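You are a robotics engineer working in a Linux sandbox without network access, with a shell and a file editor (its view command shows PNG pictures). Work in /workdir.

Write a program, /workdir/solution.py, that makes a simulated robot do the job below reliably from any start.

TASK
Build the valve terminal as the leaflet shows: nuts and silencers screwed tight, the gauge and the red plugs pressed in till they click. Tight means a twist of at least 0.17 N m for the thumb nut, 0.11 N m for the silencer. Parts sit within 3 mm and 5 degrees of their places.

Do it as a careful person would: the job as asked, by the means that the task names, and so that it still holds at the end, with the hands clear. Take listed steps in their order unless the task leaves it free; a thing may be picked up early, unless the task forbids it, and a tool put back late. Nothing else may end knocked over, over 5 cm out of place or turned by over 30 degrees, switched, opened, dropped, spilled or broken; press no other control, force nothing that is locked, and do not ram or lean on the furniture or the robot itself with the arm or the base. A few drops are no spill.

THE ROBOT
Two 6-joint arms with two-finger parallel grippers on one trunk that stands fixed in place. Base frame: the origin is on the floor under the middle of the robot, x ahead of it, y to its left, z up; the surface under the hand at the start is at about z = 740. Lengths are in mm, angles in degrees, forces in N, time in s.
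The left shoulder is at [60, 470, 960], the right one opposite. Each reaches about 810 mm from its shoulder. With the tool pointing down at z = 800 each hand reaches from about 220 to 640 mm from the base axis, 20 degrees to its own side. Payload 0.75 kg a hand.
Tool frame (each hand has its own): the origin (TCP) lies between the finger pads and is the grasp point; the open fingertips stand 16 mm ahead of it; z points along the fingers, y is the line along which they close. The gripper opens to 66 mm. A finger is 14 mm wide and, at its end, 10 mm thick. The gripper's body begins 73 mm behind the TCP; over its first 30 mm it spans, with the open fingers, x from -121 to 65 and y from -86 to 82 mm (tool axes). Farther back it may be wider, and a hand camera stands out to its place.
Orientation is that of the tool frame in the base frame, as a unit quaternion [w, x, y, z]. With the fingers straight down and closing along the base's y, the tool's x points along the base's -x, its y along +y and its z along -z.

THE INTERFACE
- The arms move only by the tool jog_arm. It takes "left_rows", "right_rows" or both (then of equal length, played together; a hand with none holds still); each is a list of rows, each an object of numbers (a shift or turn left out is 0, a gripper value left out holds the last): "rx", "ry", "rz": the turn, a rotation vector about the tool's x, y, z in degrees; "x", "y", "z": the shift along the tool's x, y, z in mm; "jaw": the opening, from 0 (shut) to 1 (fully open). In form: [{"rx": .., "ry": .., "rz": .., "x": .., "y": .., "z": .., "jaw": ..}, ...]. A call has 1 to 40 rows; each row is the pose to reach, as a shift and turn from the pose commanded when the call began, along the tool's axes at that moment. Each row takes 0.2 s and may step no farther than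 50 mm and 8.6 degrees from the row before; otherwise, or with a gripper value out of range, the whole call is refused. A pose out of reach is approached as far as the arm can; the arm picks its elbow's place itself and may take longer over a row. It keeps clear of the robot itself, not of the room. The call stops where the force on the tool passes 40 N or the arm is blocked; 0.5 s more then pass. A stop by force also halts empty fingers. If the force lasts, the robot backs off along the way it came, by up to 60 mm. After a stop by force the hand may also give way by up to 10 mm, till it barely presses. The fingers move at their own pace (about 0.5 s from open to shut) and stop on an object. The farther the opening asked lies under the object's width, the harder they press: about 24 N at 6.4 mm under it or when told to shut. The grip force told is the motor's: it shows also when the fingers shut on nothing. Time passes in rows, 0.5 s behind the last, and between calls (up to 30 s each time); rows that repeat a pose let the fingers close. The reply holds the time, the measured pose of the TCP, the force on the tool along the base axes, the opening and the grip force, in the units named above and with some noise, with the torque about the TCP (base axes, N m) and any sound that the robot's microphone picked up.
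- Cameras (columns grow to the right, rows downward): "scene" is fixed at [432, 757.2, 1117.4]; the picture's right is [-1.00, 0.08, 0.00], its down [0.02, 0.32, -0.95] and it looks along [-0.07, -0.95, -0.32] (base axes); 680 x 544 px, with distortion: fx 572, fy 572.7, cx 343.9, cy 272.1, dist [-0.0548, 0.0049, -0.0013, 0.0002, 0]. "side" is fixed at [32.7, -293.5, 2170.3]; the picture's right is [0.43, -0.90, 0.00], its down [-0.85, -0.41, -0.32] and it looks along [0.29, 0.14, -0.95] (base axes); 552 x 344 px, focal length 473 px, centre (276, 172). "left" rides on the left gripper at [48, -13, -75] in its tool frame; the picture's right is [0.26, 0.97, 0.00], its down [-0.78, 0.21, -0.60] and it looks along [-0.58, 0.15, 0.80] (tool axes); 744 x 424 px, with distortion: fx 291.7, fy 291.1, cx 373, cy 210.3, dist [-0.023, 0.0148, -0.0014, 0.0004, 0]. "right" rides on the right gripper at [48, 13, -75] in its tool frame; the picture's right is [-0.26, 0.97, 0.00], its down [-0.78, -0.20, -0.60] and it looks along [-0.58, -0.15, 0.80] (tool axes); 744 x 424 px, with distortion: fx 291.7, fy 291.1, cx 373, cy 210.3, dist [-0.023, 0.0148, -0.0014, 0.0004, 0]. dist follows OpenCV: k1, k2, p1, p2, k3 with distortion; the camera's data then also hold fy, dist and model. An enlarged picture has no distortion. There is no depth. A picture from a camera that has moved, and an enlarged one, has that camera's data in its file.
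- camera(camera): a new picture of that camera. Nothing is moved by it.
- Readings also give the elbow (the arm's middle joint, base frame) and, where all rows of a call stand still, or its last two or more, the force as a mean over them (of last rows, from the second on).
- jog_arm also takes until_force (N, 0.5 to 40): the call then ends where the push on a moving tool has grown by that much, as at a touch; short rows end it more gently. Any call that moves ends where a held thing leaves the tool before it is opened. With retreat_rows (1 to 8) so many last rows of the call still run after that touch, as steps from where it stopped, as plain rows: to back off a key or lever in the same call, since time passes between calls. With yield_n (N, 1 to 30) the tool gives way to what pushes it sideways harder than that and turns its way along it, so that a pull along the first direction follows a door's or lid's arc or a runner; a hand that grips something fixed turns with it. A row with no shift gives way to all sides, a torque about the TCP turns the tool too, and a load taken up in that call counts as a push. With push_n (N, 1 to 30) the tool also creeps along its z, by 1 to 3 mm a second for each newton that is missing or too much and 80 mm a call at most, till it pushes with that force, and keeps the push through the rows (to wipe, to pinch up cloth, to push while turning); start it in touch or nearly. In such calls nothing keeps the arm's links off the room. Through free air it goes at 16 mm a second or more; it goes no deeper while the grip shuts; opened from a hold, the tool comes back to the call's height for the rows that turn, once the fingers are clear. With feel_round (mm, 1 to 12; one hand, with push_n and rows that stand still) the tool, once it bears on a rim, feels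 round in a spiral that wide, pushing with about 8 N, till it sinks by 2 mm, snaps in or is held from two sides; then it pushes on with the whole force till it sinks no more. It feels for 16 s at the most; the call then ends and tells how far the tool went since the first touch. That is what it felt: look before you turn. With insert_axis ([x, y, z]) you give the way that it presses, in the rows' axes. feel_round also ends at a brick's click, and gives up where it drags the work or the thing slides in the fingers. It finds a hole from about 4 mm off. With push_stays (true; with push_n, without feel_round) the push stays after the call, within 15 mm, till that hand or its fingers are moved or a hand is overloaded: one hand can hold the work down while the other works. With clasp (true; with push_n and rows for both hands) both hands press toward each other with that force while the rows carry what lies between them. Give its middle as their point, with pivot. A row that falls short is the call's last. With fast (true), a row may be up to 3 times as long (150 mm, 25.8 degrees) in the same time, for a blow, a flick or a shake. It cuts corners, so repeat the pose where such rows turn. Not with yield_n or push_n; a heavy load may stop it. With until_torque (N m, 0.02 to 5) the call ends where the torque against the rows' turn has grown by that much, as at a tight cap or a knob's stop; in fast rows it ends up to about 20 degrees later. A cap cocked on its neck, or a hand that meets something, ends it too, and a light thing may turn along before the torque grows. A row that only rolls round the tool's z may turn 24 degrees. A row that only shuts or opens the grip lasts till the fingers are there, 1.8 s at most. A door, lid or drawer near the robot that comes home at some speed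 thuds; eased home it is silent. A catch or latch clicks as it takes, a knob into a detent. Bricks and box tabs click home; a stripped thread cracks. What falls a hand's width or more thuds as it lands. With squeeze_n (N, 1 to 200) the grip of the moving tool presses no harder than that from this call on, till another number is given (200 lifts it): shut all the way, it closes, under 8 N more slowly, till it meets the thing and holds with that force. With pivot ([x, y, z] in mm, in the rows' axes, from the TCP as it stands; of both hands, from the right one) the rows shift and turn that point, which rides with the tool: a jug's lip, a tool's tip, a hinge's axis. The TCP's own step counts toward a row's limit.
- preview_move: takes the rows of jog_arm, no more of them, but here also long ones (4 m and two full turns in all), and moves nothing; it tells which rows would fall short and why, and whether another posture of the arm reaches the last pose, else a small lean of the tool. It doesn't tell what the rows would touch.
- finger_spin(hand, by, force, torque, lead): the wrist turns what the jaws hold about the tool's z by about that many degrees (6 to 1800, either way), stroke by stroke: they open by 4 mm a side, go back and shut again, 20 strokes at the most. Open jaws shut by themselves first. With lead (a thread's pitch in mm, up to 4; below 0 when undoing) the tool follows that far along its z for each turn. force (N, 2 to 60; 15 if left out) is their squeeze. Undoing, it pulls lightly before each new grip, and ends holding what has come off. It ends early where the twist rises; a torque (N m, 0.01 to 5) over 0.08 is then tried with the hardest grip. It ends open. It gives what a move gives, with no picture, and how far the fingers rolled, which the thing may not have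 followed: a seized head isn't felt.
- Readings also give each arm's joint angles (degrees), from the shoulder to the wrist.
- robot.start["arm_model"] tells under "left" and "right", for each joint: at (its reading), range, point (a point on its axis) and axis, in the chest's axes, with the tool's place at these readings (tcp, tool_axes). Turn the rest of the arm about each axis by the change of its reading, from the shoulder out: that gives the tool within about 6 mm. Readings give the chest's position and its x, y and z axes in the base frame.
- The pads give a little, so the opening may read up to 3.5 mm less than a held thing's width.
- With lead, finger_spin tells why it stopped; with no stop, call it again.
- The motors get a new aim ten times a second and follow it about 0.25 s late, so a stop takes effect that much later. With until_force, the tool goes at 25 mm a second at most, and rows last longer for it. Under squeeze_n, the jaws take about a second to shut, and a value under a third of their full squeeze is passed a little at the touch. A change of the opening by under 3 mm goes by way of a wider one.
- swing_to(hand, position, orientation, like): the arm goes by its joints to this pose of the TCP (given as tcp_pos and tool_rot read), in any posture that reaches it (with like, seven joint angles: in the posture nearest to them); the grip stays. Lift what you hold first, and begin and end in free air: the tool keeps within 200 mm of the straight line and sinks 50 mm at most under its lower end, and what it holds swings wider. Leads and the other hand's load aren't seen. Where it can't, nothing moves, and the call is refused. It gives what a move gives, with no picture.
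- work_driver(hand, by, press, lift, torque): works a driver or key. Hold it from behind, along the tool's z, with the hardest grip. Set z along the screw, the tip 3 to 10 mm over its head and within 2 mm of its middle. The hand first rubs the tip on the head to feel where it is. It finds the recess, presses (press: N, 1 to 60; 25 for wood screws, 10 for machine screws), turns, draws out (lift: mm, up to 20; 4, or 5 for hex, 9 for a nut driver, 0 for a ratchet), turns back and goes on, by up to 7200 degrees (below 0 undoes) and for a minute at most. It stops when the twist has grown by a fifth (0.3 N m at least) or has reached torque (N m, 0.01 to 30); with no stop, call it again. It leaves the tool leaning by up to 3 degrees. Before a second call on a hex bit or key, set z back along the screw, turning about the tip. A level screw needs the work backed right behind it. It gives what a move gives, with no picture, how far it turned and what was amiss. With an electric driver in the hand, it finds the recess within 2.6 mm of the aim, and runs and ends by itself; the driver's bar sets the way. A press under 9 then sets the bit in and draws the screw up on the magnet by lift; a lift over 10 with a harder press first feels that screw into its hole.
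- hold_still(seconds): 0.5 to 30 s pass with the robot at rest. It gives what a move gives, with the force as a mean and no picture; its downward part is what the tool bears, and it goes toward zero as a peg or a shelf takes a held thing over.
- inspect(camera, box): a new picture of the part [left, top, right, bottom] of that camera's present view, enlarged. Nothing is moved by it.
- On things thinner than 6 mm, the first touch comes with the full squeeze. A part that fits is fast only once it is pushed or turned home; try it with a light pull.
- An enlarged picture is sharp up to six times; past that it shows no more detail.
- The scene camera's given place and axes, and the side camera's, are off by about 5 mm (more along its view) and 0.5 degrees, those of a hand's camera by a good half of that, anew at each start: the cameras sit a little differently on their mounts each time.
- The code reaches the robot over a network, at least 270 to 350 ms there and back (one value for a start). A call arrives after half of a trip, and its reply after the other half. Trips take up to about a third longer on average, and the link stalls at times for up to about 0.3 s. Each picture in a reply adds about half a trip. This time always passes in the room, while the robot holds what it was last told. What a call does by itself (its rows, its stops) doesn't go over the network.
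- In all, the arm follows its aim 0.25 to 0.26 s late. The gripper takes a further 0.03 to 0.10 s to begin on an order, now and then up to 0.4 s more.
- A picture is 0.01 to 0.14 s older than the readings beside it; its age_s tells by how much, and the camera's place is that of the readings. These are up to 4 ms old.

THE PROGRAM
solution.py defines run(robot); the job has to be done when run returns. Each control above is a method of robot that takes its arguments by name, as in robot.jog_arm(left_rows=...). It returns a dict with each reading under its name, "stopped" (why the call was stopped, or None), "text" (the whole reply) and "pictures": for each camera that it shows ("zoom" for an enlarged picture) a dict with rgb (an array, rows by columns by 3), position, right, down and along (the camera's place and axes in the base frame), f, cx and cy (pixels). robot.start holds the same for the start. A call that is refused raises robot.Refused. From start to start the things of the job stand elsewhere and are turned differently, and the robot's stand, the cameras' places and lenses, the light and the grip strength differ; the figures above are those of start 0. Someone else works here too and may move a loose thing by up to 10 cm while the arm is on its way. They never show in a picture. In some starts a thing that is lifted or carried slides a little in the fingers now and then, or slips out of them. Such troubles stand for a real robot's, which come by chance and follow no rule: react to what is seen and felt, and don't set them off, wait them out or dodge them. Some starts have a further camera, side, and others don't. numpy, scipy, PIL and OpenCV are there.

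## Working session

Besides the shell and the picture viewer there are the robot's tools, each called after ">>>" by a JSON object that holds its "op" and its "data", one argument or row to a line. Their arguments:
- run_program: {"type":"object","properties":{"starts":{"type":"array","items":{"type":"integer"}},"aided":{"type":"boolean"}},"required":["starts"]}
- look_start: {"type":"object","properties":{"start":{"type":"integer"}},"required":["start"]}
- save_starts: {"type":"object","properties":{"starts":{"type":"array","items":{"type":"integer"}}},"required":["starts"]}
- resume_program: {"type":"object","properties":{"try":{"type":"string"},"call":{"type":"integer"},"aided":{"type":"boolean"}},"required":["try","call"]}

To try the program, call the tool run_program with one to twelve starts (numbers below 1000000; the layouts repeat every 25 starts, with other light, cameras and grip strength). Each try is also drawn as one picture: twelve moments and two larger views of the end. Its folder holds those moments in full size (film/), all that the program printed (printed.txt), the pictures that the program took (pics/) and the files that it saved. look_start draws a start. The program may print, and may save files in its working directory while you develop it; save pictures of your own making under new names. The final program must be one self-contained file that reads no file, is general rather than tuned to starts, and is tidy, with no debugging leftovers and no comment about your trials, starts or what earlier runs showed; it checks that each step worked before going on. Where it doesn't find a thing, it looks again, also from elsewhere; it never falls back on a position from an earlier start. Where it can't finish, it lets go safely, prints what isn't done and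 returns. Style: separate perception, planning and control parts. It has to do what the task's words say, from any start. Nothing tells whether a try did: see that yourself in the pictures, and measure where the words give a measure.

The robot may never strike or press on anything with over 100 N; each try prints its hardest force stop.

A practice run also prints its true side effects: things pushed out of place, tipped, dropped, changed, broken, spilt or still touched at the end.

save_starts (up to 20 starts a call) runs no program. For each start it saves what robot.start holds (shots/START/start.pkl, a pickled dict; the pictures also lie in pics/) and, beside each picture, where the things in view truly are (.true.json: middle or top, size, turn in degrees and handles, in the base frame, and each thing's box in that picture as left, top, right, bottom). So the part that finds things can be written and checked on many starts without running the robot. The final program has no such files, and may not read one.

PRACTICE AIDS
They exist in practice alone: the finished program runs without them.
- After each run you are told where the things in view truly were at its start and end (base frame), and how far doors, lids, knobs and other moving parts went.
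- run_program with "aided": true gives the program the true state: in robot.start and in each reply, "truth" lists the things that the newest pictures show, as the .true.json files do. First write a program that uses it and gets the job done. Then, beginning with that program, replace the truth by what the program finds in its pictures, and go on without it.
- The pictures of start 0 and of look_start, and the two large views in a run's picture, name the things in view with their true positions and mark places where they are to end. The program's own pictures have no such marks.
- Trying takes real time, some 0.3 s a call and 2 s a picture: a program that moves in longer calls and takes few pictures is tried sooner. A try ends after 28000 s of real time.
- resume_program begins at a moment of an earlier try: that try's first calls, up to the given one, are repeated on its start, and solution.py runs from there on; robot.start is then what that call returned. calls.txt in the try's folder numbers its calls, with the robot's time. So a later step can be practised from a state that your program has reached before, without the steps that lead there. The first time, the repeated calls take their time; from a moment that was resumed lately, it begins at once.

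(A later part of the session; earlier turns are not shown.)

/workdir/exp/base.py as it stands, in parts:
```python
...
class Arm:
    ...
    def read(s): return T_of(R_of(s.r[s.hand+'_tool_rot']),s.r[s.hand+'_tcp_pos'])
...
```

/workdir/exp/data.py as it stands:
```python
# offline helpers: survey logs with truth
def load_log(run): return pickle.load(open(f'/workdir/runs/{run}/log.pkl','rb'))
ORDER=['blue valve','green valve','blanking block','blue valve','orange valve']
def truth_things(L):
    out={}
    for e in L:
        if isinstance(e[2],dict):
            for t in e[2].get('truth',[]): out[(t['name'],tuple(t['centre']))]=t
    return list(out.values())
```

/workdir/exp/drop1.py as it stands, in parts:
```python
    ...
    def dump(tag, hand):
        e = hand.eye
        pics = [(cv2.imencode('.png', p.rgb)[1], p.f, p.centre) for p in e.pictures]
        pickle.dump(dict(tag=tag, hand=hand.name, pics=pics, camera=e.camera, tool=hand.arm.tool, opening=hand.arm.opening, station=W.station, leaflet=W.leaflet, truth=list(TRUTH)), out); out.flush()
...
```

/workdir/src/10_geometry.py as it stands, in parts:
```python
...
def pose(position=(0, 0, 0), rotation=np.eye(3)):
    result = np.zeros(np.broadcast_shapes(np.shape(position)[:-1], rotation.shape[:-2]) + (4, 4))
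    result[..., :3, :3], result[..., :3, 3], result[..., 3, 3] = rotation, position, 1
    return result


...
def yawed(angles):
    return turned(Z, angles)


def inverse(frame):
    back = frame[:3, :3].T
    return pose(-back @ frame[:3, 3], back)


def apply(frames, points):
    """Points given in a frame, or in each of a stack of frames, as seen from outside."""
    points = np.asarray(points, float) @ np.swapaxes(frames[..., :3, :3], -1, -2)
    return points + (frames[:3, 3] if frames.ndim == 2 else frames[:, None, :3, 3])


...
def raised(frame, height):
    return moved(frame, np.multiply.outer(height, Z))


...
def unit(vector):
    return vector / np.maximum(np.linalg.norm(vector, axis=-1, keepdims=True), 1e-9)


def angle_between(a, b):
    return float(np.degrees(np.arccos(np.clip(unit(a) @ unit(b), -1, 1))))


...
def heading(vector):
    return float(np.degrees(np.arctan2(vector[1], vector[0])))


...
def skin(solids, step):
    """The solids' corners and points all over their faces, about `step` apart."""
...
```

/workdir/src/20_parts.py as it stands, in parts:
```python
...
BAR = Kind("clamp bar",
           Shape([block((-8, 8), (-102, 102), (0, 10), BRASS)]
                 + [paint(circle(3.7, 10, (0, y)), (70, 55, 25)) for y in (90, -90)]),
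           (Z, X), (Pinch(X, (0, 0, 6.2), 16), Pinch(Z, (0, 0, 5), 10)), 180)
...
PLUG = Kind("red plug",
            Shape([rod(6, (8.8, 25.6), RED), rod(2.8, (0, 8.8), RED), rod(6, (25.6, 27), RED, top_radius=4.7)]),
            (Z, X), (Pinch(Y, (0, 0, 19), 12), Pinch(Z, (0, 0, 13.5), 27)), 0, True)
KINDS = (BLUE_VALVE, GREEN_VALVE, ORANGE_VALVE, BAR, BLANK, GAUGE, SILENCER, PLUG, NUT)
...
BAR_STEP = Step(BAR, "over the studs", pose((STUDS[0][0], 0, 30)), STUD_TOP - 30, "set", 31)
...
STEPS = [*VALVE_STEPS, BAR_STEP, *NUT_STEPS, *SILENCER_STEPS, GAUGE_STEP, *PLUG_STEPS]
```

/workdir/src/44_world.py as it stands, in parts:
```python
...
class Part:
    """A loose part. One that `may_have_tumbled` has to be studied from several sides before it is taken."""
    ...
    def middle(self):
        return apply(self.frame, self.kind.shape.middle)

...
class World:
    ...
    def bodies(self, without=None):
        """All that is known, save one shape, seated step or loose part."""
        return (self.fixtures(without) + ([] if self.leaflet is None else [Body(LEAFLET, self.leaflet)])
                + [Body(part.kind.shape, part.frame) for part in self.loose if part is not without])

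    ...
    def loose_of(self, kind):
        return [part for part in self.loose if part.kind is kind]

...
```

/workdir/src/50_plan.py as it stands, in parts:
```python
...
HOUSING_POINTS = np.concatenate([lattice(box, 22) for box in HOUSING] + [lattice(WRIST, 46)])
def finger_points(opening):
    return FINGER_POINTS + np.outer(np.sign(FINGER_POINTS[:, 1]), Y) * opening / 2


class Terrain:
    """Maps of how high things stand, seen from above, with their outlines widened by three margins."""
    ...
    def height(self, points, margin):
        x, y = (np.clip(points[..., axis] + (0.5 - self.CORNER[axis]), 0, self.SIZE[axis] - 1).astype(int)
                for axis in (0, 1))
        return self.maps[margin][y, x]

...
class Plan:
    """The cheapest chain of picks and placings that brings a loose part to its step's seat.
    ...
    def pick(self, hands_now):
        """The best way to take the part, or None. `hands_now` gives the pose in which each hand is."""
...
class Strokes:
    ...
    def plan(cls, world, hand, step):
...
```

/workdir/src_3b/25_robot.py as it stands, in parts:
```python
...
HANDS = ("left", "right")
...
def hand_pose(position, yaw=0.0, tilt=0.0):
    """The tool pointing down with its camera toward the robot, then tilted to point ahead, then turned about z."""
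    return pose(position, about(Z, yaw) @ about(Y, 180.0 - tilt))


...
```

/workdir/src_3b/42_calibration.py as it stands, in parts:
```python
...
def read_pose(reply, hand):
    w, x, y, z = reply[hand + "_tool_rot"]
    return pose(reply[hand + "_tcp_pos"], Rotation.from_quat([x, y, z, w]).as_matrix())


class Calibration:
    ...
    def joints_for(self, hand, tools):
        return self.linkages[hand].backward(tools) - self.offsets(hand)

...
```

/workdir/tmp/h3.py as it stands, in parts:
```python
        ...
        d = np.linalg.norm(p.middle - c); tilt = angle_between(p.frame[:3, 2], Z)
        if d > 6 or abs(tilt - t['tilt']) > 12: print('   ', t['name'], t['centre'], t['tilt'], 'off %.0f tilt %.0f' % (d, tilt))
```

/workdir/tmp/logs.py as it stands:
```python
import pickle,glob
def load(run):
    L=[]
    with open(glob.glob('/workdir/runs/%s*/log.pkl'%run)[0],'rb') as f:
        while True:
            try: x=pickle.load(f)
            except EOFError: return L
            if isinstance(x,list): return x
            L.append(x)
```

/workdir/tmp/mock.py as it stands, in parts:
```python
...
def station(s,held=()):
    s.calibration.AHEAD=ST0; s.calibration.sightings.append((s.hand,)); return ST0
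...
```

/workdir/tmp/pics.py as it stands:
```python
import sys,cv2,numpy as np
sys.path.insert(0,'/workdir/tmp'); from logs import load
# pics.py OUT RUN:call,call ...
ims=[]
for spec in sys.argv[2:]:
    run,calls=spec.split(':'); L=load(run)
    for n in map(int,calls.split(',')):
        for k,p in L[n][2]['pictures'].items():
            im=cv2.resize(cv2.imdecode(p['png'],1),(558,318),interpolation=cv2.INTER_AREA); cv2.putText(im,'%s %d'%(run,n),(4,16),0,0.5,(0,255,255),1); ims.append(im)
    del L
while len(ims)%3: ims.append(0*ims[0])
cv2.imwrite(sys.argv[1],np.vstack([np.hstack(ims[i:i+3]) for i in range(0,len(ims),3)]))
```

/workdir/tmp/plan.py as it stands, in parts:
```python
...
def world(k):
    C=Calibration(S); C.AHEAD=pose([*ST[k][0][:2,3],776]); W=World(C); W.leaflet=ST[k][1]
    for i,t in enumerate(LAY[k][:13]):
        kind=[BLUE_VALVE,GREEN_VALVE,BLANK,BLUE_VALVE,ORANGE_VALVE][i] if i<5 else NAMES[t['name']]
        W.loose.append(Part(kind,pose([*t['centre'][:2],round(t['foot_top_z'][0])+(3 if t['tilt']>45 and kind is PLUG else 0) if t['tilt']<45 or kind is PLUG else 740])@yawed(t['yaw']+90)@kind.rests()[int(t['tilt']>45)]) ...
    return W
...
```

```bash
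cd /workdir; cat > tmp/k1.py <<'EOF'
import sys
__name__='x'
exec(open('tmp/plan.py').read())
from scipy.spatial import cKDTree
tool = pose((589.23,-23.37,756.65))
bar = pose((577.7,-6.6,740))@yawed(79+90)
# rebuild the pick
W=world(20)
for st in STEPS[:5]:
    p=W.loose_of(st.kind)[0]; W.loose.remove(p); W.seated[st]=0
p=W.loose_of(BAR)[0]; P=Plan(W,p,BAR_STEP); pk=P.pick({h:hand_pose((400,0,900)) for h in HANDS})
print(pk.hand,pk.cost,pk.tool,pk.opening, W.calibration.joints_for(pk.hand,pk.tool))
plug=[q for q in W.loose_of(PLUG) if q.middle[1]>-100][0]
pts=apply(plug.frame,skin(PLUG.shape.solids,2))
for name,hp in (('fingers',finger_points(66)),('housing',HOUSING_POINTS)):
    w=apply(pk.tool,hp); d,i=cKDTree(pts).query(w); j=d.argmin(); print(name,d[j],hp[j],w[j],pts[i[j]])
print(apply(inverse(pk.tool),plug.middle), apply(inverse(pk.tool),apply(plug.frame,(0,0,27))))
EOF
./py tmp/k1.py; ls runs/031_start195/pics | sed -n 1,400p | grep png | awk -F_ '$1>=660 && $1<=680'
```

```text
left 19.421190500451008 [[ -0.23   0.95   0.23 569.57]
 [  0.67   0.33  -0.67   1.96]
 [ -0.71   0.    -0.71 756.74]
 [  0.     0.     0.     1.  ]] 66.0 [ 35.82  66.83  47.89  45.48  34.85 -66.34]
fingers 12.448824736455698 [ -7.  -43.   16.5] [534.32 -27.75 750.02] [521.93 -28.95 749.79]
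housing 71.62282766606207 [-17.5  -63.25 -73.  ] [496.99  18.48 820.73] [514.01 -25.72 767.  ]
[ -6.75 -61.06  11.32] [-16.29 -61.06   1.78]
```

```bash
cd /workdir; cat > tmp/k2.py <<'EOF'
import sys
__name__='x'
exec(open('tmp/plan.py').read())
sys.path.insert(0,'tmp')
from logs import load
from scipy.spatial import cKDTree
L=load('031_start195')
g=pose((589.23,-23.37,756.65))
# tool from notes: grasp twist and bar pose unknown after raking, so use readings
for n in (663,664,665,666,667,668,669,672,674):
    name,kw,r=L[n]
    if 'right_tcp_pos' not in r: continue
    T=read_pose(r,'right'); print(n,name,T[:3,3],T[:3,1],T[:3,2],r['right_joint angles'],r['right_gripper_width'])
T=read_pose(L[674][2],'right')
z=np.array([.25,.66,-.71]); y=unit(T[:3,1]-T[:3,1]@z*z); y[2]=0; y=unit(y); tool=pose(g[:3,3],np.c_[np.cross(y,z),y,z])
plug=pose((520,-29,740)); pts=apply(plug,skin(PLUG.shape.solids,2))
for name,hp in (('fingers',finger_points(66)),('housing',HOUSING_POINTS)):
    w=apply(tool,hp); d,i=cKDTree(pts).query(w); j=d.argmin(); print(name,d[j],hp[j],w[j],pts[i[j]])
print(apply(inverse(tool),apply(plug,(0,0,27))))
EOF
./py tmp/k2.py; ./py tmp/pics.py /tmp/a.png 031_start195:662,676
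```

```text
664 jog_arm [577.5 -16.5 811.8] [-0.94  0.33 -0.03] [ 0.24  0.63 -0.74] [34.9, 60.0, 0.0, 49.4, 36.5, 39.6, -58.8] 66.1
665 jog_arm [576.6 -13.5 772.3] [-0.95  0.32 -0.02] [ 0.23  0.64 -0.74] [35.0, 64.9, 0.0, 47.4, 39.7, 37.7, -62.7] 66.1
666 swing_to [576.2 -10.6 778.3] [-0.95  0.31 -0.03] [ 0.23  0.64 -0.74] [35.2, 64.5, 0.0, 47.0, 38.9, 38.1, -62.1] 66.1
667 swing_to [577.  -15.1 771.6] [-0.95  0.32 -0.03] [ 0.24  0.64 -0.73] [34.9, 64.5, 0.0, 48.4, 40.0, 36.8, -63.2] 66.1
668 swing_to [573.2 -17.5 753.7] [-0.95  0.33 -0.01] [ 0.22  0.63 -0.74] [34.9, 66.0, 0.0, 48.7, 41.1, 36.4, -63.8] 66.1
669 swing_to [578.1 -15.1 754.7] [-0.94  0.33 -0.03] [ 0.25  0.65 -0.72] [34.8, 66.4, 0.0, 48.7, 43.2, 34.4, -66.4] 66.1
672 swing_to [576.4 -14.6 750.4] [-0.95  0.32 -0.03] [ 0.24  0.65 -0.72] [34.8, 66.7, 0.0, 48.9, 44.9, 34.2, -68.2] 66.1
674 jog_arm [576.8 -13.7 751.6] [-0.95  0.32 -0.03] [ 0.25  0.65 -0.71] [34.8, 66.8, 0.0, 48.8, 45.0, 34.1, -68.4] 15.1
fingers 3.8362975963279844 [ 15.62  53.5  -26.5 ] [528.4  -33.99 764.44] [525.22 -32.01 763.62]
housing 42.891566200934534 [ 17.5   61.25 -73.  ] [509.01 -63.43 796.14] [518.44 -34.82 765.6 ]
[ 12.43  63.66 -28.37]
```

View /tmp/a.png

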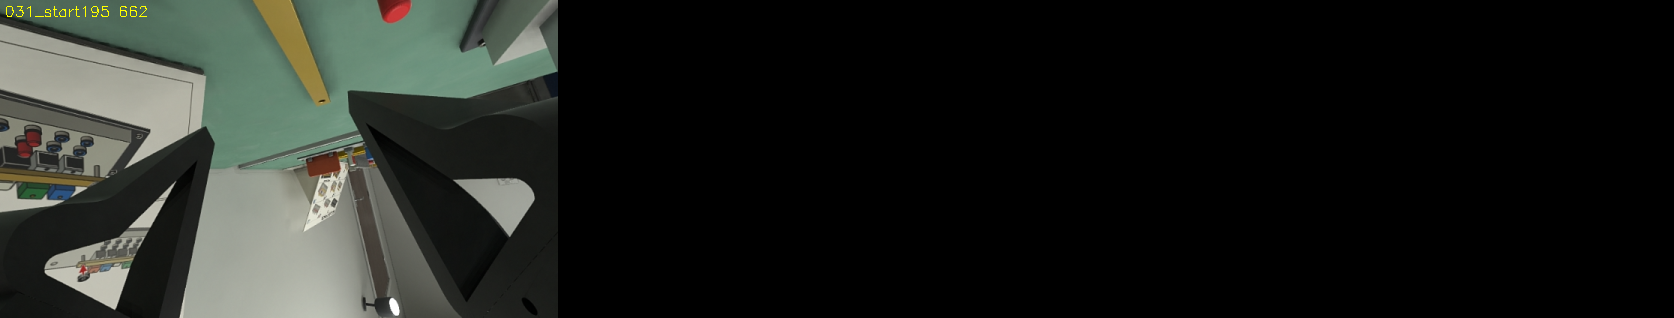

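```bash
cd /workdir; cat > tmp/ng.py <<'EOF'
# Monte Carlo of graspability: ng.py KINDINDEX N SEED
import sys
argv=sys.argv; __name__='x'
exec(open('tmp/plan.py').read())
def setting(k, kind):
    W=world(k); W.loose=[]
    step=[st for st in STEPS if st.kind is kind][-1]
    for st in STEPS[:STEPS.index(step)]: W.seated[st]=0.0
    return W,step
def sample(W,kind,rng,T):
    while True:
        at=np.array([rng.uniform(280,660),rng.uniform(-420,260)])
        rests=kind.rests(); rest=rests[rng.choice(len(rests),p=np.r_[0.25,0.55,np.full(len(rests)-2,0.2/max(1,len(rests)-2))]/(0.8+0.2*(len(rests)>2)))]
        f=pose((*at,740))@yawed(rng.uniform(0,360))@rest
        pts=apply(f,skin(kind.shape.solids,4)); h=T.height(pts,Terrain.TIGHT)
        if np.ptp(h)>1 or h.max()>760: continue
        if min(np.linalg.norm(at-l.shoulder[:2]) for l in W.calibration.linkages.values())>690: continue
        return raised(f,h.max()-740)
if argv[0].endswith('ng.py'):
    kind=KINDS[int(argv[1])]; rng=np.random.default_rng(int(argv[3])); now={h:hand_pose((400,0,900)) for h in HANDS}
    out=[]
    for k in (20,12,4):
        W,step=setting(k,kind); T=Terrain(W.bodies()); plans={}
        for i in range(int(argv[2])//3):
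            f=sample(W,kind,rng,T); key=round(f[2,2],1)
            p=Part(kind,f); W.loose=[p]
            if key not in plans: plans[key]=Plan(W,p,step)
            P=plans[key]; P.part=p; pk=P.pick(now)
            out.append((k,f,None if pk is None else pk.cost))
            if pk is None: print(kind.name,W.station[:2,3],'rel',(p.middle-W.station[:3,3]).round(),'tilt %.0f'%angle_between(f[:3,2],Z),'head %.0f'%heading(f[:,2] if kind.is_round else f[:,0]),flush=True)
    print(kind.name,'NOGRASP',sum(o[2] is None for o in out),'of',len(out))
    pickle.dump(out,open('tmp/ng_%s.pkl'%argv[1],'wb'))
EOF
(time ./py tmp/ng.py 7 900 1 > /tmp/ng7.txt) 2>&1 | grep real & (time ./py tmp/ng.py 8 600 1 > /tmp/ng8.txt) 2>&1 | grep real; wait; tail -70 /tmp/ng7.txt; tail -1 /tmp/ng8.txt
```

```text
real	1m33.517s
real	4m27.565s
red plug [424.29 -37.81] rel [ -49. -314.  -30.] tilt 90 head 50
red plug [424.29 -37.81] rel [128.  -4. -30.] tilt 90 head 150
red plug [424.29 -37.81] rel [ 57. -80. -30.] tilt 90 head 113
red plug [424.29 -37.81] rel [ -49. -307.  -30.] tilt 90 head 111
red plug [424.29 -37.81] rel [ 85.  53. -30.] tilt 90 head 139
red plug [424.29 -37.81] rel [142.  54. -30.] tilt 90 head 65
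red plug [424.29 -37.81] rel [ 82.  10. -30.] tilt 90 head 139
red plug [424.29 -37.81] rel [-107. -188.  -30.] tilt 90 head 56
red plug [424.29 -37.81] rel [ 56.   2. -22.] tilt 0 head 0
red plug [424.29 -37.81] rel [128. -48. -30.] tilt 90 head 159
red plug [424.29 -37.81] rel [ 92.  45. -30.] tilt 90 head 36
red plug [424.29 -37.81] rel [ 97.  12. -30.] tilt 90 head 164
red plug [424.29 -37.81] rel [ 66.  82. -30.] tilt 90 head 15
red plug [424.29 -37.81] rel [ 98.  45. -30.] tilt 90 head 57
red plug [424.29 -37.81] rel [103.   0. -30.] tilt 90 head -176
red plug [424.29 -37.81] rel [-11. 117. -16.] tilt 0 head 0
red plug [424.29 -37.81] rel [139.  78. -30.] tilt 90 head 53
red plug [424.29 -37.81] rel [ 93.  17. -30.] tilt 90 head 41
red plug [424.29 -37.81] rel [ 112. -273.  -30.] tilt 90 head 156
red plug [424.24 -87.58] rel [110. -16. -30.] tilt 90 head 124
red plug [424.24 -87.58] rel [ 75.  89. -30.] tilt 90 head -57
red plug [424.24 -87.58] rel [120.  77. -30.] tilt 90 head 66
red plug [424.24 -87.58] rel [ 95.  67. -30.] tilt 90 head 171
red plug [424.24 -87.58] rel [ 66. 138. -30.] tilt 90 head 14
red plug [424.24 -87.58] rel [  32. -268.  -30.] tilt 90 head -131
red plug [424.24 -87.58] rel [-44. 127. -24.] tilt 90 head -55
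red plug [424.24 -87.58] rel [ 91.  11. -30.] tilt 90 head -53
red plug [424.24 -87.58] rel [ 57.  -5. -30.] tilt 90 head 43
red plug [424.24 -87.58] rel [ -11. -213.  -16.] tilt 0 head 0
red plug [424.24 -87.58] rel [ 84. 128. -30.] tilt 90 head 137
red plug [424.24 -87.58] rel [ 91.  90. -30.] tilt 90 head -15
red plug [373.65 -37.89] rel [ -49. -382.  -30.] tilt 90 head 118
red plug [373.65 -37.89] rel [ -52. -352.  -30.] tilt 90 head -55
red plug [373.65 -37.89] rel [265. -56. -30.] tilt 90 head 156
red plug [373.65 -37.89] rel [  20. -275.  -30.] tilt 90 head -145
red plug [373.65 -37.89] rel [ 165. -336.  -30.] tilt 90 head -156
red plug [373.65 -37.89] rel [ -45. -219.  -16.] tilt 0 head 0
red plug [373.65 -37.89] rel [ 61.  40. -30.] tilt 90 head -110
red plug [373.65 -37.89] rel [  48. -268.  -30.] tilt 90 head -112
red plug [373.65 -37.89] rel [  -1. -216.  -24.] tilt 90 head -167
red plug [373.65 -37.89] rel [273. -76. -30.] tilt 90 head 144
red plug [373.65 -37.89] rel [ 85.  64. -30.] tilt 90 head 3
red plug NOGRASP 42 of 900
thumb nut NOGRASP 15 of 600
```

```bash
cd /workdir; ls; ls src; wc -l src/*.py; [ -d src_4 ] || cp -r src src_4
```

```text
__pycache__
exp
mk
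mont
nt
pics
py
runs
shots
solution.py
src
src_0
src_1
src_2
src_2b
src_3
src_3b
src_old
start0
tmp
tools_m.py
10_geometry.py
20_parts.py
25_robot.py
30_fit.py
35_detect.py
37_search.py
42_calibration.py
44_world.py
46_eye.py
50_plan.py
60_arm.py
70_skills.py
80_job.py
   258 src/10_geometry.py
   174 src/20_parts.py
    81 src/25_robot.py
   252 src/30_fit.py
   247 src/35_detect.py
    89 src/37_search.py
   125 src/42_calibration.py
   130 src/44_world.py
   179 src/46_eye.py
   328 src/50_plan.py
   261 src/60_arm.py
   371 src/70_skills.py
   247 src/80_job.py
  2742 total
```

```bash
cd /workdir; cat src/50*.py
```

```text
# ======================================================================================
# Planning: clear ways for the hands
# ======================================================================================

FINGER_POINTS = skin(FINGER_ENDS + finger_solids(0), 8)
HOUSING_POINTS = np.concatenate([lattice(box, 22) for box in HOUSING] + [lattice(WRIST, 46)])


def finger_points(opening):
    return FINGER_POINTS + np.outer(np.sign(FINGER_POINTS[:, 1]), Y) * opening / 2


class Terrain:
    """Maps of how high things stand, seen from above, with their outlines widened by three margins."""

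    TIGHT, NEAR, WIDE = 1.0, 6.0, 13.0
    CORNER, SIZE = np.array([100, -900]), np.array([950, 1500])

    def __init__(self, bodies):
        pieces = [apply(body.frame, np.r_[solid.bottom, solid.top])
                  for body in bodies + [Body(DECK, np.eye(4))] for solid in body.shape.solids if not solid.painted]
        self.maps = {margin: np.full(self.SIZE[::-1], TABLE_TOP, np.float32)
                     for margin in (self.TIGHT, self.NEAR, self.WIDE)}
        for corners in sorted(pieces, key=lambda corners: corners[:, 2].max()):
            outline = cv2.convexHull(np.round(corners[:, :2] - self.CORNER).astype(np.int32))
            for margin, heights in self.maps.items():
                cv2.fillConvexPoly(heights, outline, corners[:, 2].max())
                cv2.polylines(heights, [outline], True, corners[:, 2].max(), int(2 * margin))

    def height(self, points, margin):
        x, y = (np.clip(points[..., axis] + (0.5 - self.CORNER[axis]), 0, self.SIZE[axis] - 1).astype(int)
                for axis in (0, 1))
        return self.maps[margin][y, x]

    def gap(self, points, margin):
        """How high above the terrain the lowest point of each set stays."""
        return np.min(points[..., 2] - self.height(points, margin), axis=-1)

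    def lift(self, points):
        """How far each set of points must rise to pass over all that is known, and over any part that has been moved."""
        return 24 - np.minimum(self.gap(points, self.WIDE), points[..., 2].min(-1) - TABLE_TOP - 36)

    def crowding(self, tools, opening, give=0.0):
        """A cost for each pose of a hand that comes down from above; infinite where it would touch something."""
        costs = np.full(len(tools), np.inf)
        for first in range(0, len(tools), 2000):
            chosen = np.arange(first, min(first + 2000, len(tools)))
            chosen = chosen[self.gap(apply(tools[chosen], HOUSING_POINTS), self.WIDE) > 6 - give]
            fingers = apply(tools[chosen], finger_points(opening))
            costs[chosen] = np.where(self.gap(fingers, self.TIGHT) > -give,
                                     np.clip((2.5 - self.gap(fingers, self.NEAR)) / 6, 0, 1), np.inf)
        return costs

    def free_rolls(self, tool, opening, most):
        """The first and last of the longest run of rolls, up to `most` either way, in which the hand touches nothing."""
        rolls = span(most, 3)
        is_free = np.isfinite(self.crowding(tool @ yawed(rolls), opening))
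        runs = [run[free] for run, free in zip(*(np.split(values, np.nonzero(~is_free)[0]) for values in (rolls, is_free)))]
        longest = max(runs, key=len)
        return (longest[0], longest[-1]) if len(longest) else (0.0, 0.0)


def route(terrain, linkage, start, goal, points):
    """Poses of the tool from one set of joint angles to another, lifted so that `points` of it stay clear."""
    count = int(np.abs((goal - start) * [2, 2, 2, 1, 1, 0.7]).max() / 5) + 2
    tools = np.array([linkage.forward(joints) for joints in np.linspace(start, goal, count)])
    floor = uniform_filter1d(maximum_filter1d(tools[:, 2, 3] + terrain.lift(apply(tools, points)), 9), 7)
    return raised(tools, np.maximum(floor - tools[:, 2, 3], 0))


def within_reach(calibration, hand, tool, pivot, leans, elbow):
    """The pose, leaned about the pivot toward the shoulder by the first of these angles that bends the elbow so far."""
    sideways = unit(np.cross(pivot - calibration.linkages[hand].shoulder, Z))
    tools = pose(pivot) @ turned(sideways, leans) @ moved(tool, -pivot)
    return next((tool for tool in tools if calibration.joints_for(hand, tool)[2] > elbow), tools[-1])


def view_pose(calibration, hand, target, distance, yaw, tilt):
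    """A pose of the hand in which its camera sees the target above the fingers."""
    tool = hand_pose((0, 0, 0), yaw if hand == "right" else -yaw, tilt)
    tool = moved(tool, target - apply(tool @ calibration.mount(hand), distance * unit(np.array([0, -0.4, 1]))))
    return within_reach(calibration, hand, tool, target, np.arange(0, 45, 5), 35)


# ======================================================================================
# Planning: grasps, and where to set a part down when no one grasp brings it to its seat
# ======================================================================================

@dataclass
class Grasp:
    """The tool's pose in a part's frame, and the part's width between the fingers."""
    tool: np.ndarray
    width: float

    @property
    def is_upright(self):
        return self.tool[2, 2] < -np.cos(np.radians(5))


@dataclass
class Pick:
    """How to take a part: the hand, its pose and its opening on the way down, and how the part will sit in it."""
    hand: str
    tool: np.ndarray
    opening: float
    grasp: Grasp
    cost: float

    def is_like(self, other):
        return other is not None and self.hand == other.hand and angle_between(self.tool[:3, 0], other.tool[:3, 0]) < 35


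@functools.cache
def grasps_of(kind):
    """All grasps that keep the part off the housing: the tool's poses, the widths, and a cost that favours a deep hold."""
    tools, widths, costs = [], [], []
    for pinch in kind.pinches:
        closing = pose(rotation=turn_between(Y, pinch.axis))
        across = kind.is_round and pinch.axis[2] == 0
        flips = yawed(np.arange(0, 360, 15)) @ closing if across else closing @ yawed([0, 180])
        extra = np.hypot(*pinch.point[:2]) / 10 + 2 * (kind.is_round and not across)
        for overlap, cost in ((10.0, 0.0), (5.5, 0.2), (3.6, 0.45), (1.7, 0.9), (0.2, 1.6)):
            leans = turned(Y, np.arange(0, 360, 7.5)) @ pose((0, 0, overlap - FINGERTIP))
            more = (pose(pinch.point) @ flips[:, None] @ leans).reshape(-1, 4, 4)
            tools.append(more)
            widths += [pinch.width] * len(more)
            costs += [cost + extra] * len(more)
    tools, outline = np.concatenate(tools), skin(kind.shape.solids, 12)
    in_tool = apply(np.linalg.inv(tools), outline)
    is_clear = ~np.any([np.all((in_tool > box.bottom[0] - 8) & (in_tool < box.top[2] + 8), axis=2).any(1)
                        for box in HOUSING], axis=0)
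    return tools[is_clear], np.array(widths)[is_clear], np.array(costs)[is_clear]


def strain(joints, tools):
    """A cost for each posture: a stretched arm and a slanting hand are less exact."""
    _, shoulder, elbow, forearm, pitch, roll = np.abs(np.moveaxis(joints, -1, 0))
    slant = np.degrees(np.arccos(np.clip(-tools[..., 2, 2], -1, 1)))
    cost = (np.maximum(75 - elbow, 0) / 30) ** 2 + (slant / 45) ** 2 + (forearm / 90) ** 2 + (roll / 330) ** 2
    cost += np.maximum(shoulder - 64, 0) ** 2 / 10
    possible = (shoulder < 69.2) & (elbow > 26) & (elbow < 155) & (forearm < 90) & (abs(pitch - 66) < 50) & (roll < 160)
    return np.where(possible, cost, np.inf)


class Plan:
    """The cheapest chain of picks and placings that brings a loose part to its step's seat.

    `places` are the poses in which the part may be let go, the seats first, and `to_go` is what it costs from there.
    Without a step, any free place will do that lies away from the part `away_from`.
    `sunk` is how far below the mat the part seems to lie, by the error of the hand that has looked at it."""

    MOST_STOPS = 5
    MOST_SLANT = 58.0
    STOP_COST = 2.5
    SEAT_WEIGHT = 3.0
    SLANTED_SCREW_COST = 0.9
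    FAILURE_COST = 2.0
    PICK_ROOM, SEAT_ROOM = 16.0, 8.0

    def __init__(self, world, part, step, away_from=None):
        self.part, self.step, self.kind, self.away_from = part, step, part.kind, away_from
        self.calibration, self.station, self.failed_picks = world.calibration, world.station, world.failed_picks
        self.terrain = Terrain(world.bodies(without=part))
        self.grasps, self.widths, self.grasp_costs = grasps_of(self.kind)
        self.sunk = 0.0
        self._link_places()

    def correct(self, frame):
        """Takes note of the pose in which the part is seen; one that has tipped further needs other kinds of stop."""
        has_tipped = frame[2, 2] < self.part.frame[2, 2] - 0.1
        self.sunk = max(0.0, TABLE_TOP - self.kind.shape.lowest(frame))
        self.part.frame = raised(frame, self.sunk)
        if has_tipped:
            self._link_places()

    def _link_places(self):
        seats, step = np.zeros((0, 4, 4)), self.step
        if step is not None:
            seats = self.station @ step.seat @ yawed(np.arange(0, 360, self.kind.alike or 15))
        self.seats = len(seats)
        self.places = np.concatenate([seats, self._stops(self.station)])
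        self.to_go = np.where((np.arange(len(self.places)) < self.seats) | (step is None), 0.0, np.inf)
        costs = self._place_costs(self.grasps, self.widths) + self.grasp_costs / 2
        for _ in range(self.MOST_STOPS + 1):
            self.onward = np.min(costs + self.to_go[:, None], axis=1)
            self.to_go = np.minimum(self.to_go, self.STOP_COST + np.min(costs + self.onward[:, None], axis=(0, 2)))

    def _stops(self, station):
        """Free poses on the mat, at spots that are handy for the left hand, for the right one and for both.

        A part that has to be stood up also gets spots with room for a slanting hand."""
        spots = apply(station, grid(np.arange(MAT_X[0] + 45, 300, 15), np.arange(-520, MAT_Y[1] - 60, 15),
                                    [-MANIFOLD_HEIGHT]))
        room = np.concatenate([circle(radius, 0) for radius in np.arange(5, min(self.kind.shape.radius, 25) + 18, 10)])
        spots = spots[self.terrain.gap(spots[:, None] + room, Terrain.WIDE) > -2]
        if self.away_from is not None:
            spots = spots[np.linalg.norm(spots - self.away_from.frame[:3, 3], axis=1) > self.away_from.kind.shape.radius + 90]
        left, right = (np.linalg.norm((spots - linkage.shoulder)[:, :2], axis=1)
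                       for linkage in self.calibration.linkages.values())
        detour = np.linalg.norm(spots - station[:3, 3], axis=1) / 4
        rankings = [np.abs(left - 430) + detour, np.abs(right - 430) + detour, np.maximum(left, right)]
        if not self.part.is_upright:
            around = np.concatenate([circle(radius, 0) for radius in (40, 70, 100, 130)])
            clutter = np.mean(self.terrain.height(spots[:, None] + around, Terrain.WIDE) > TABLE_TOP + 8, axis=1)
            rankings += [np.abs(reach - 480) + 1000 * clutter for reach in (left, right)]
        rests = [rest for rest in self.kind.rests() if rest[2, 2] > self.part.frame[2, 2] - 0.45]
        frames = (yawed(np.arange(0, 360, 30))[:, None] @ rests).reshape(-1, 4, 4)
        outline, stops = skin(self.kind.shape.solids, 12), []
        for awkwardness in rankings:
            taken = []
            for spot in spots[np.argsort(awkwardness)]:
                if all(np.linalg.norm(spot - other) > 55 for other in taken):
                    points = apply(moved(frames, spot), outline)
                    on_mat = apply(inverse(station), points)[..., 0].min(1) > MAT_X[0] - 0.25 * self.kind.shape.radius
                    free = on_mat & (self.terrain.height(points, Terrain.WIDE).max(1) < spot[2] + 2)
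                    stops += list(moved(frames[free], spot))
                    taken += [spot] * int(free.any())
                    if len(taken) == 2:
                        break
        return np.reshape(stops, (-1, 4, 4))

    def _costs(self, frames, grasps, openings, slant, skew, give=0.0, approach=0.0):
        """Costs by hand, frame and grasp of the hand coming there from `approach` above.

        It may slant by so much, and the line along which it closes may be off level by `skew`."""
        costs = np.full((len(HANDS), len(frames), len(grasps)), np.inf)
        upright = frames[:, 2, :3] @ grasps[:, :3, 2].T < -np.cos(np.radians(slant))
        skews = np.degrees(np.abs(frames[:, 2, :3] @ grasps[:, :3, 1].T))
        for opening in np.unique(openings):
            frame, grasp = np.nonzero(upright & (skews < skew) & (openings == opening))
            tools = frames[frame] @ grasps[grasp]
            strains = np.max([[strain(self.calibration.joints_for(hand, raised(tools, height)), tools) for hand in HANDS]
                              for height in {0.0, approach}], axis=0)
            reached = np.isfinite(strains).any(0)
            strains[:, reached] += self.terrain.crowding(tools[reached], min(opening, FULL_OPENING), give)
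            costs[:, frame, grasp] = strains + (skews[frame, grasp] / 15) ** 2
        return costs

    def _place_costs(self, grasps, widths, give=0.0):
        step, skew = self.step, 7.5 + 6 * give
        stops = self._costs(self.places[self.seats:], grasps, widths + self.PICK_ROOM, self.MOST_SLANT, skew, give)
        if step is None:
            return stops
        seats = self._costs(self.places[:self.seats], grasps, widths + self.SEAT_ROOM, step.slant + 2 * give, skew,
                            give, step.entry + 25)
        if step.thread:
            seats += self.SLANTED_SCREW_COST * np.array([not Grasp(tool, 0).is_upright for tool in grasps])
        return np.concatenate([seats * self.SEAT_WEIGHT, stops], axis=1)

    def _poses_when_held(self):
        """Where the part may be once the fingers have shut, each with the least opening and a cost.

        A round part on its head is the same at any turn. A long part that is out of reach as it lies is taken
        askew: the closing fingers turn it and rake it in."""
        frame = self.part.frame
        for yaw in range(0, 360, 15) if self.kind.is_round and frame[2, 2] < -0.9 else (0,):
            yield frame @ yawed(yaw), 0.0, 0.0
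        if self.kind.is_round or not self.part.is_upright:
            return
        middle, outline = self.part.middle, skin(self.kind.shape.solids, 12)
        narrow = self.kind.pinches[0]
        for size, side, rake in itertools.product((0, 10, 20, 30, 40), (1, -1), (0, 1, -1)):
            sine, cosine = np.sin(np.radians(size)), np.cos(np.radians(size))
            spare = FULL_OPENING / 2 - (narrow.width / 2 + 18 * sine) / cosine - 5
            shift = rake * spare * about(Z, side * size) @ frame[:3, :3] @ narrow.axis
            sweep = pose(middle + np.linspace(0 * Z, shift, 12)) @ yawed(np.linspace(0, side * size, 12)) @ moved(frame, -middle)
            if spare > 0 and self.terrain.gap(apply(sweep[3:], outline), Terrain.NEAR).min() > -3:
                yield sweep[-1], FULL_OPENING, 1.5 + size / 10 + abs(rake) / 2

    def pick(self, hands_now):
        """The best way to take the part, or None. `hands_now` gives the pose in which each hand is."""
        best = None
        for frame, opening, cost in self._poses_when_held():
            if best is not None and best.cost < cost + 3:
                continue
            openings = np.clip(self.widths + self.PICK_ROOM, opening, FULL_OPENING)
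            costs = self._costs(frame[None], self.grasps, openings, self.MOST_SLANT, 20)[:, 0]
            costs += cost + self.onward + self.grasp_costs / 2
            if opening:
                costs[:, self.widths != self.widths[0]] = np.inf
            tools = raised(frame, -self.sunk) @ self.grasps
            costs += np.radians([turns_from(hands_now[hand], tools) for hand in HANDS]) / 8
            for failed in self.failed_picks:
                is_near = np.linalg.norm(tools[:, :3, 3] - failed[:3, 3], axis=1) < 25
                costs += self.FAILURE_COST * (is_near & (turns_from(failed, tools) < 20))
            index, grasp = np.unravel_index(costs.argmin(), costs.shape)
            if costs[index, grasp] < (np.inf if best is None else best.cost):
                best = Pick(HANDS[index], tools[grasp], openings[grasp], Grasp(self.grasps[grasp], self.widths[grasp]),
                            costs[index, grasp])
        return best

    def place(self, hand, grasp):
        """Where to bring the part as it is held now, and whether that is its seat; None when nowhere will do."""
        costs = self._place_costs(grasp.tool[None], np.array([grasp.width]), give=1.5)[HANDS.index(hand), :, 0]
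        index = np.argmin(costs + np.minimum(self.to_go, 100))
        return (self.places[index], index < self.seats) if np.isfinite(costs[index]) else (None, False)

    def anywhere(self, hand, grasp):
        """A pose low over a free spot for a part that is held in a way in which it can't be stood up."""
        tools = hand_pose(self.places[self.seats:, :3, 3])
        points = np.r_[apply(inverse(grasp.tool), skin(self.kind.shape.solids, 12)), finger_points(grasp.width)]
        rise = -self.terrain.gap(apply(tools, points), Terrain.NEAR)
        tools = raised(tools, rise)
        costs = np.minimum(strain(self.calibration.joints_for(hand, tools), tools), 100) + rise
        return tools[costs.argmin()] @ inverse(grasp.tool)


@dataclass
class Strokes:
    """How a hand screws a part: its pose when the part is home and the wrist unrolled, and its free range of roll."""
    tool: np.ndarray
    opening: float
    first: float
    last: float

    ROOM, MOST_ROLL = 14.0, 162.0

    @classmethod
    def plan(cls, world, hand, step):
        calibration = world.calibration
        tips = apply(world.station @ step.seat, (0, 0, step.thread.hold))
        tool = within_reach(calibration, hand, hand_pose(tips + FINGERTIP * Z), tips + 4 * Z, np.arange(6), 47)
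        tool = tool @ yawed(-calibration.joints_for(hand, tool)[5] * calibration.linkages[hand].sense[5])
        opening, terrain = step.kind.pinches[0].width + cls.ROOM, Terrain(world.bodies(without=step))
        runs = [terrain.free_rolls(raised(tool, -spare), opening + 2.5 * spare, cls.MOST_ROLL) for spare in (2, 1, 0, -2)]
        return cls(tool, opening, *next((run for run in runs if run[1] - run[0] > 60), (-45.0, 45.0)))
```

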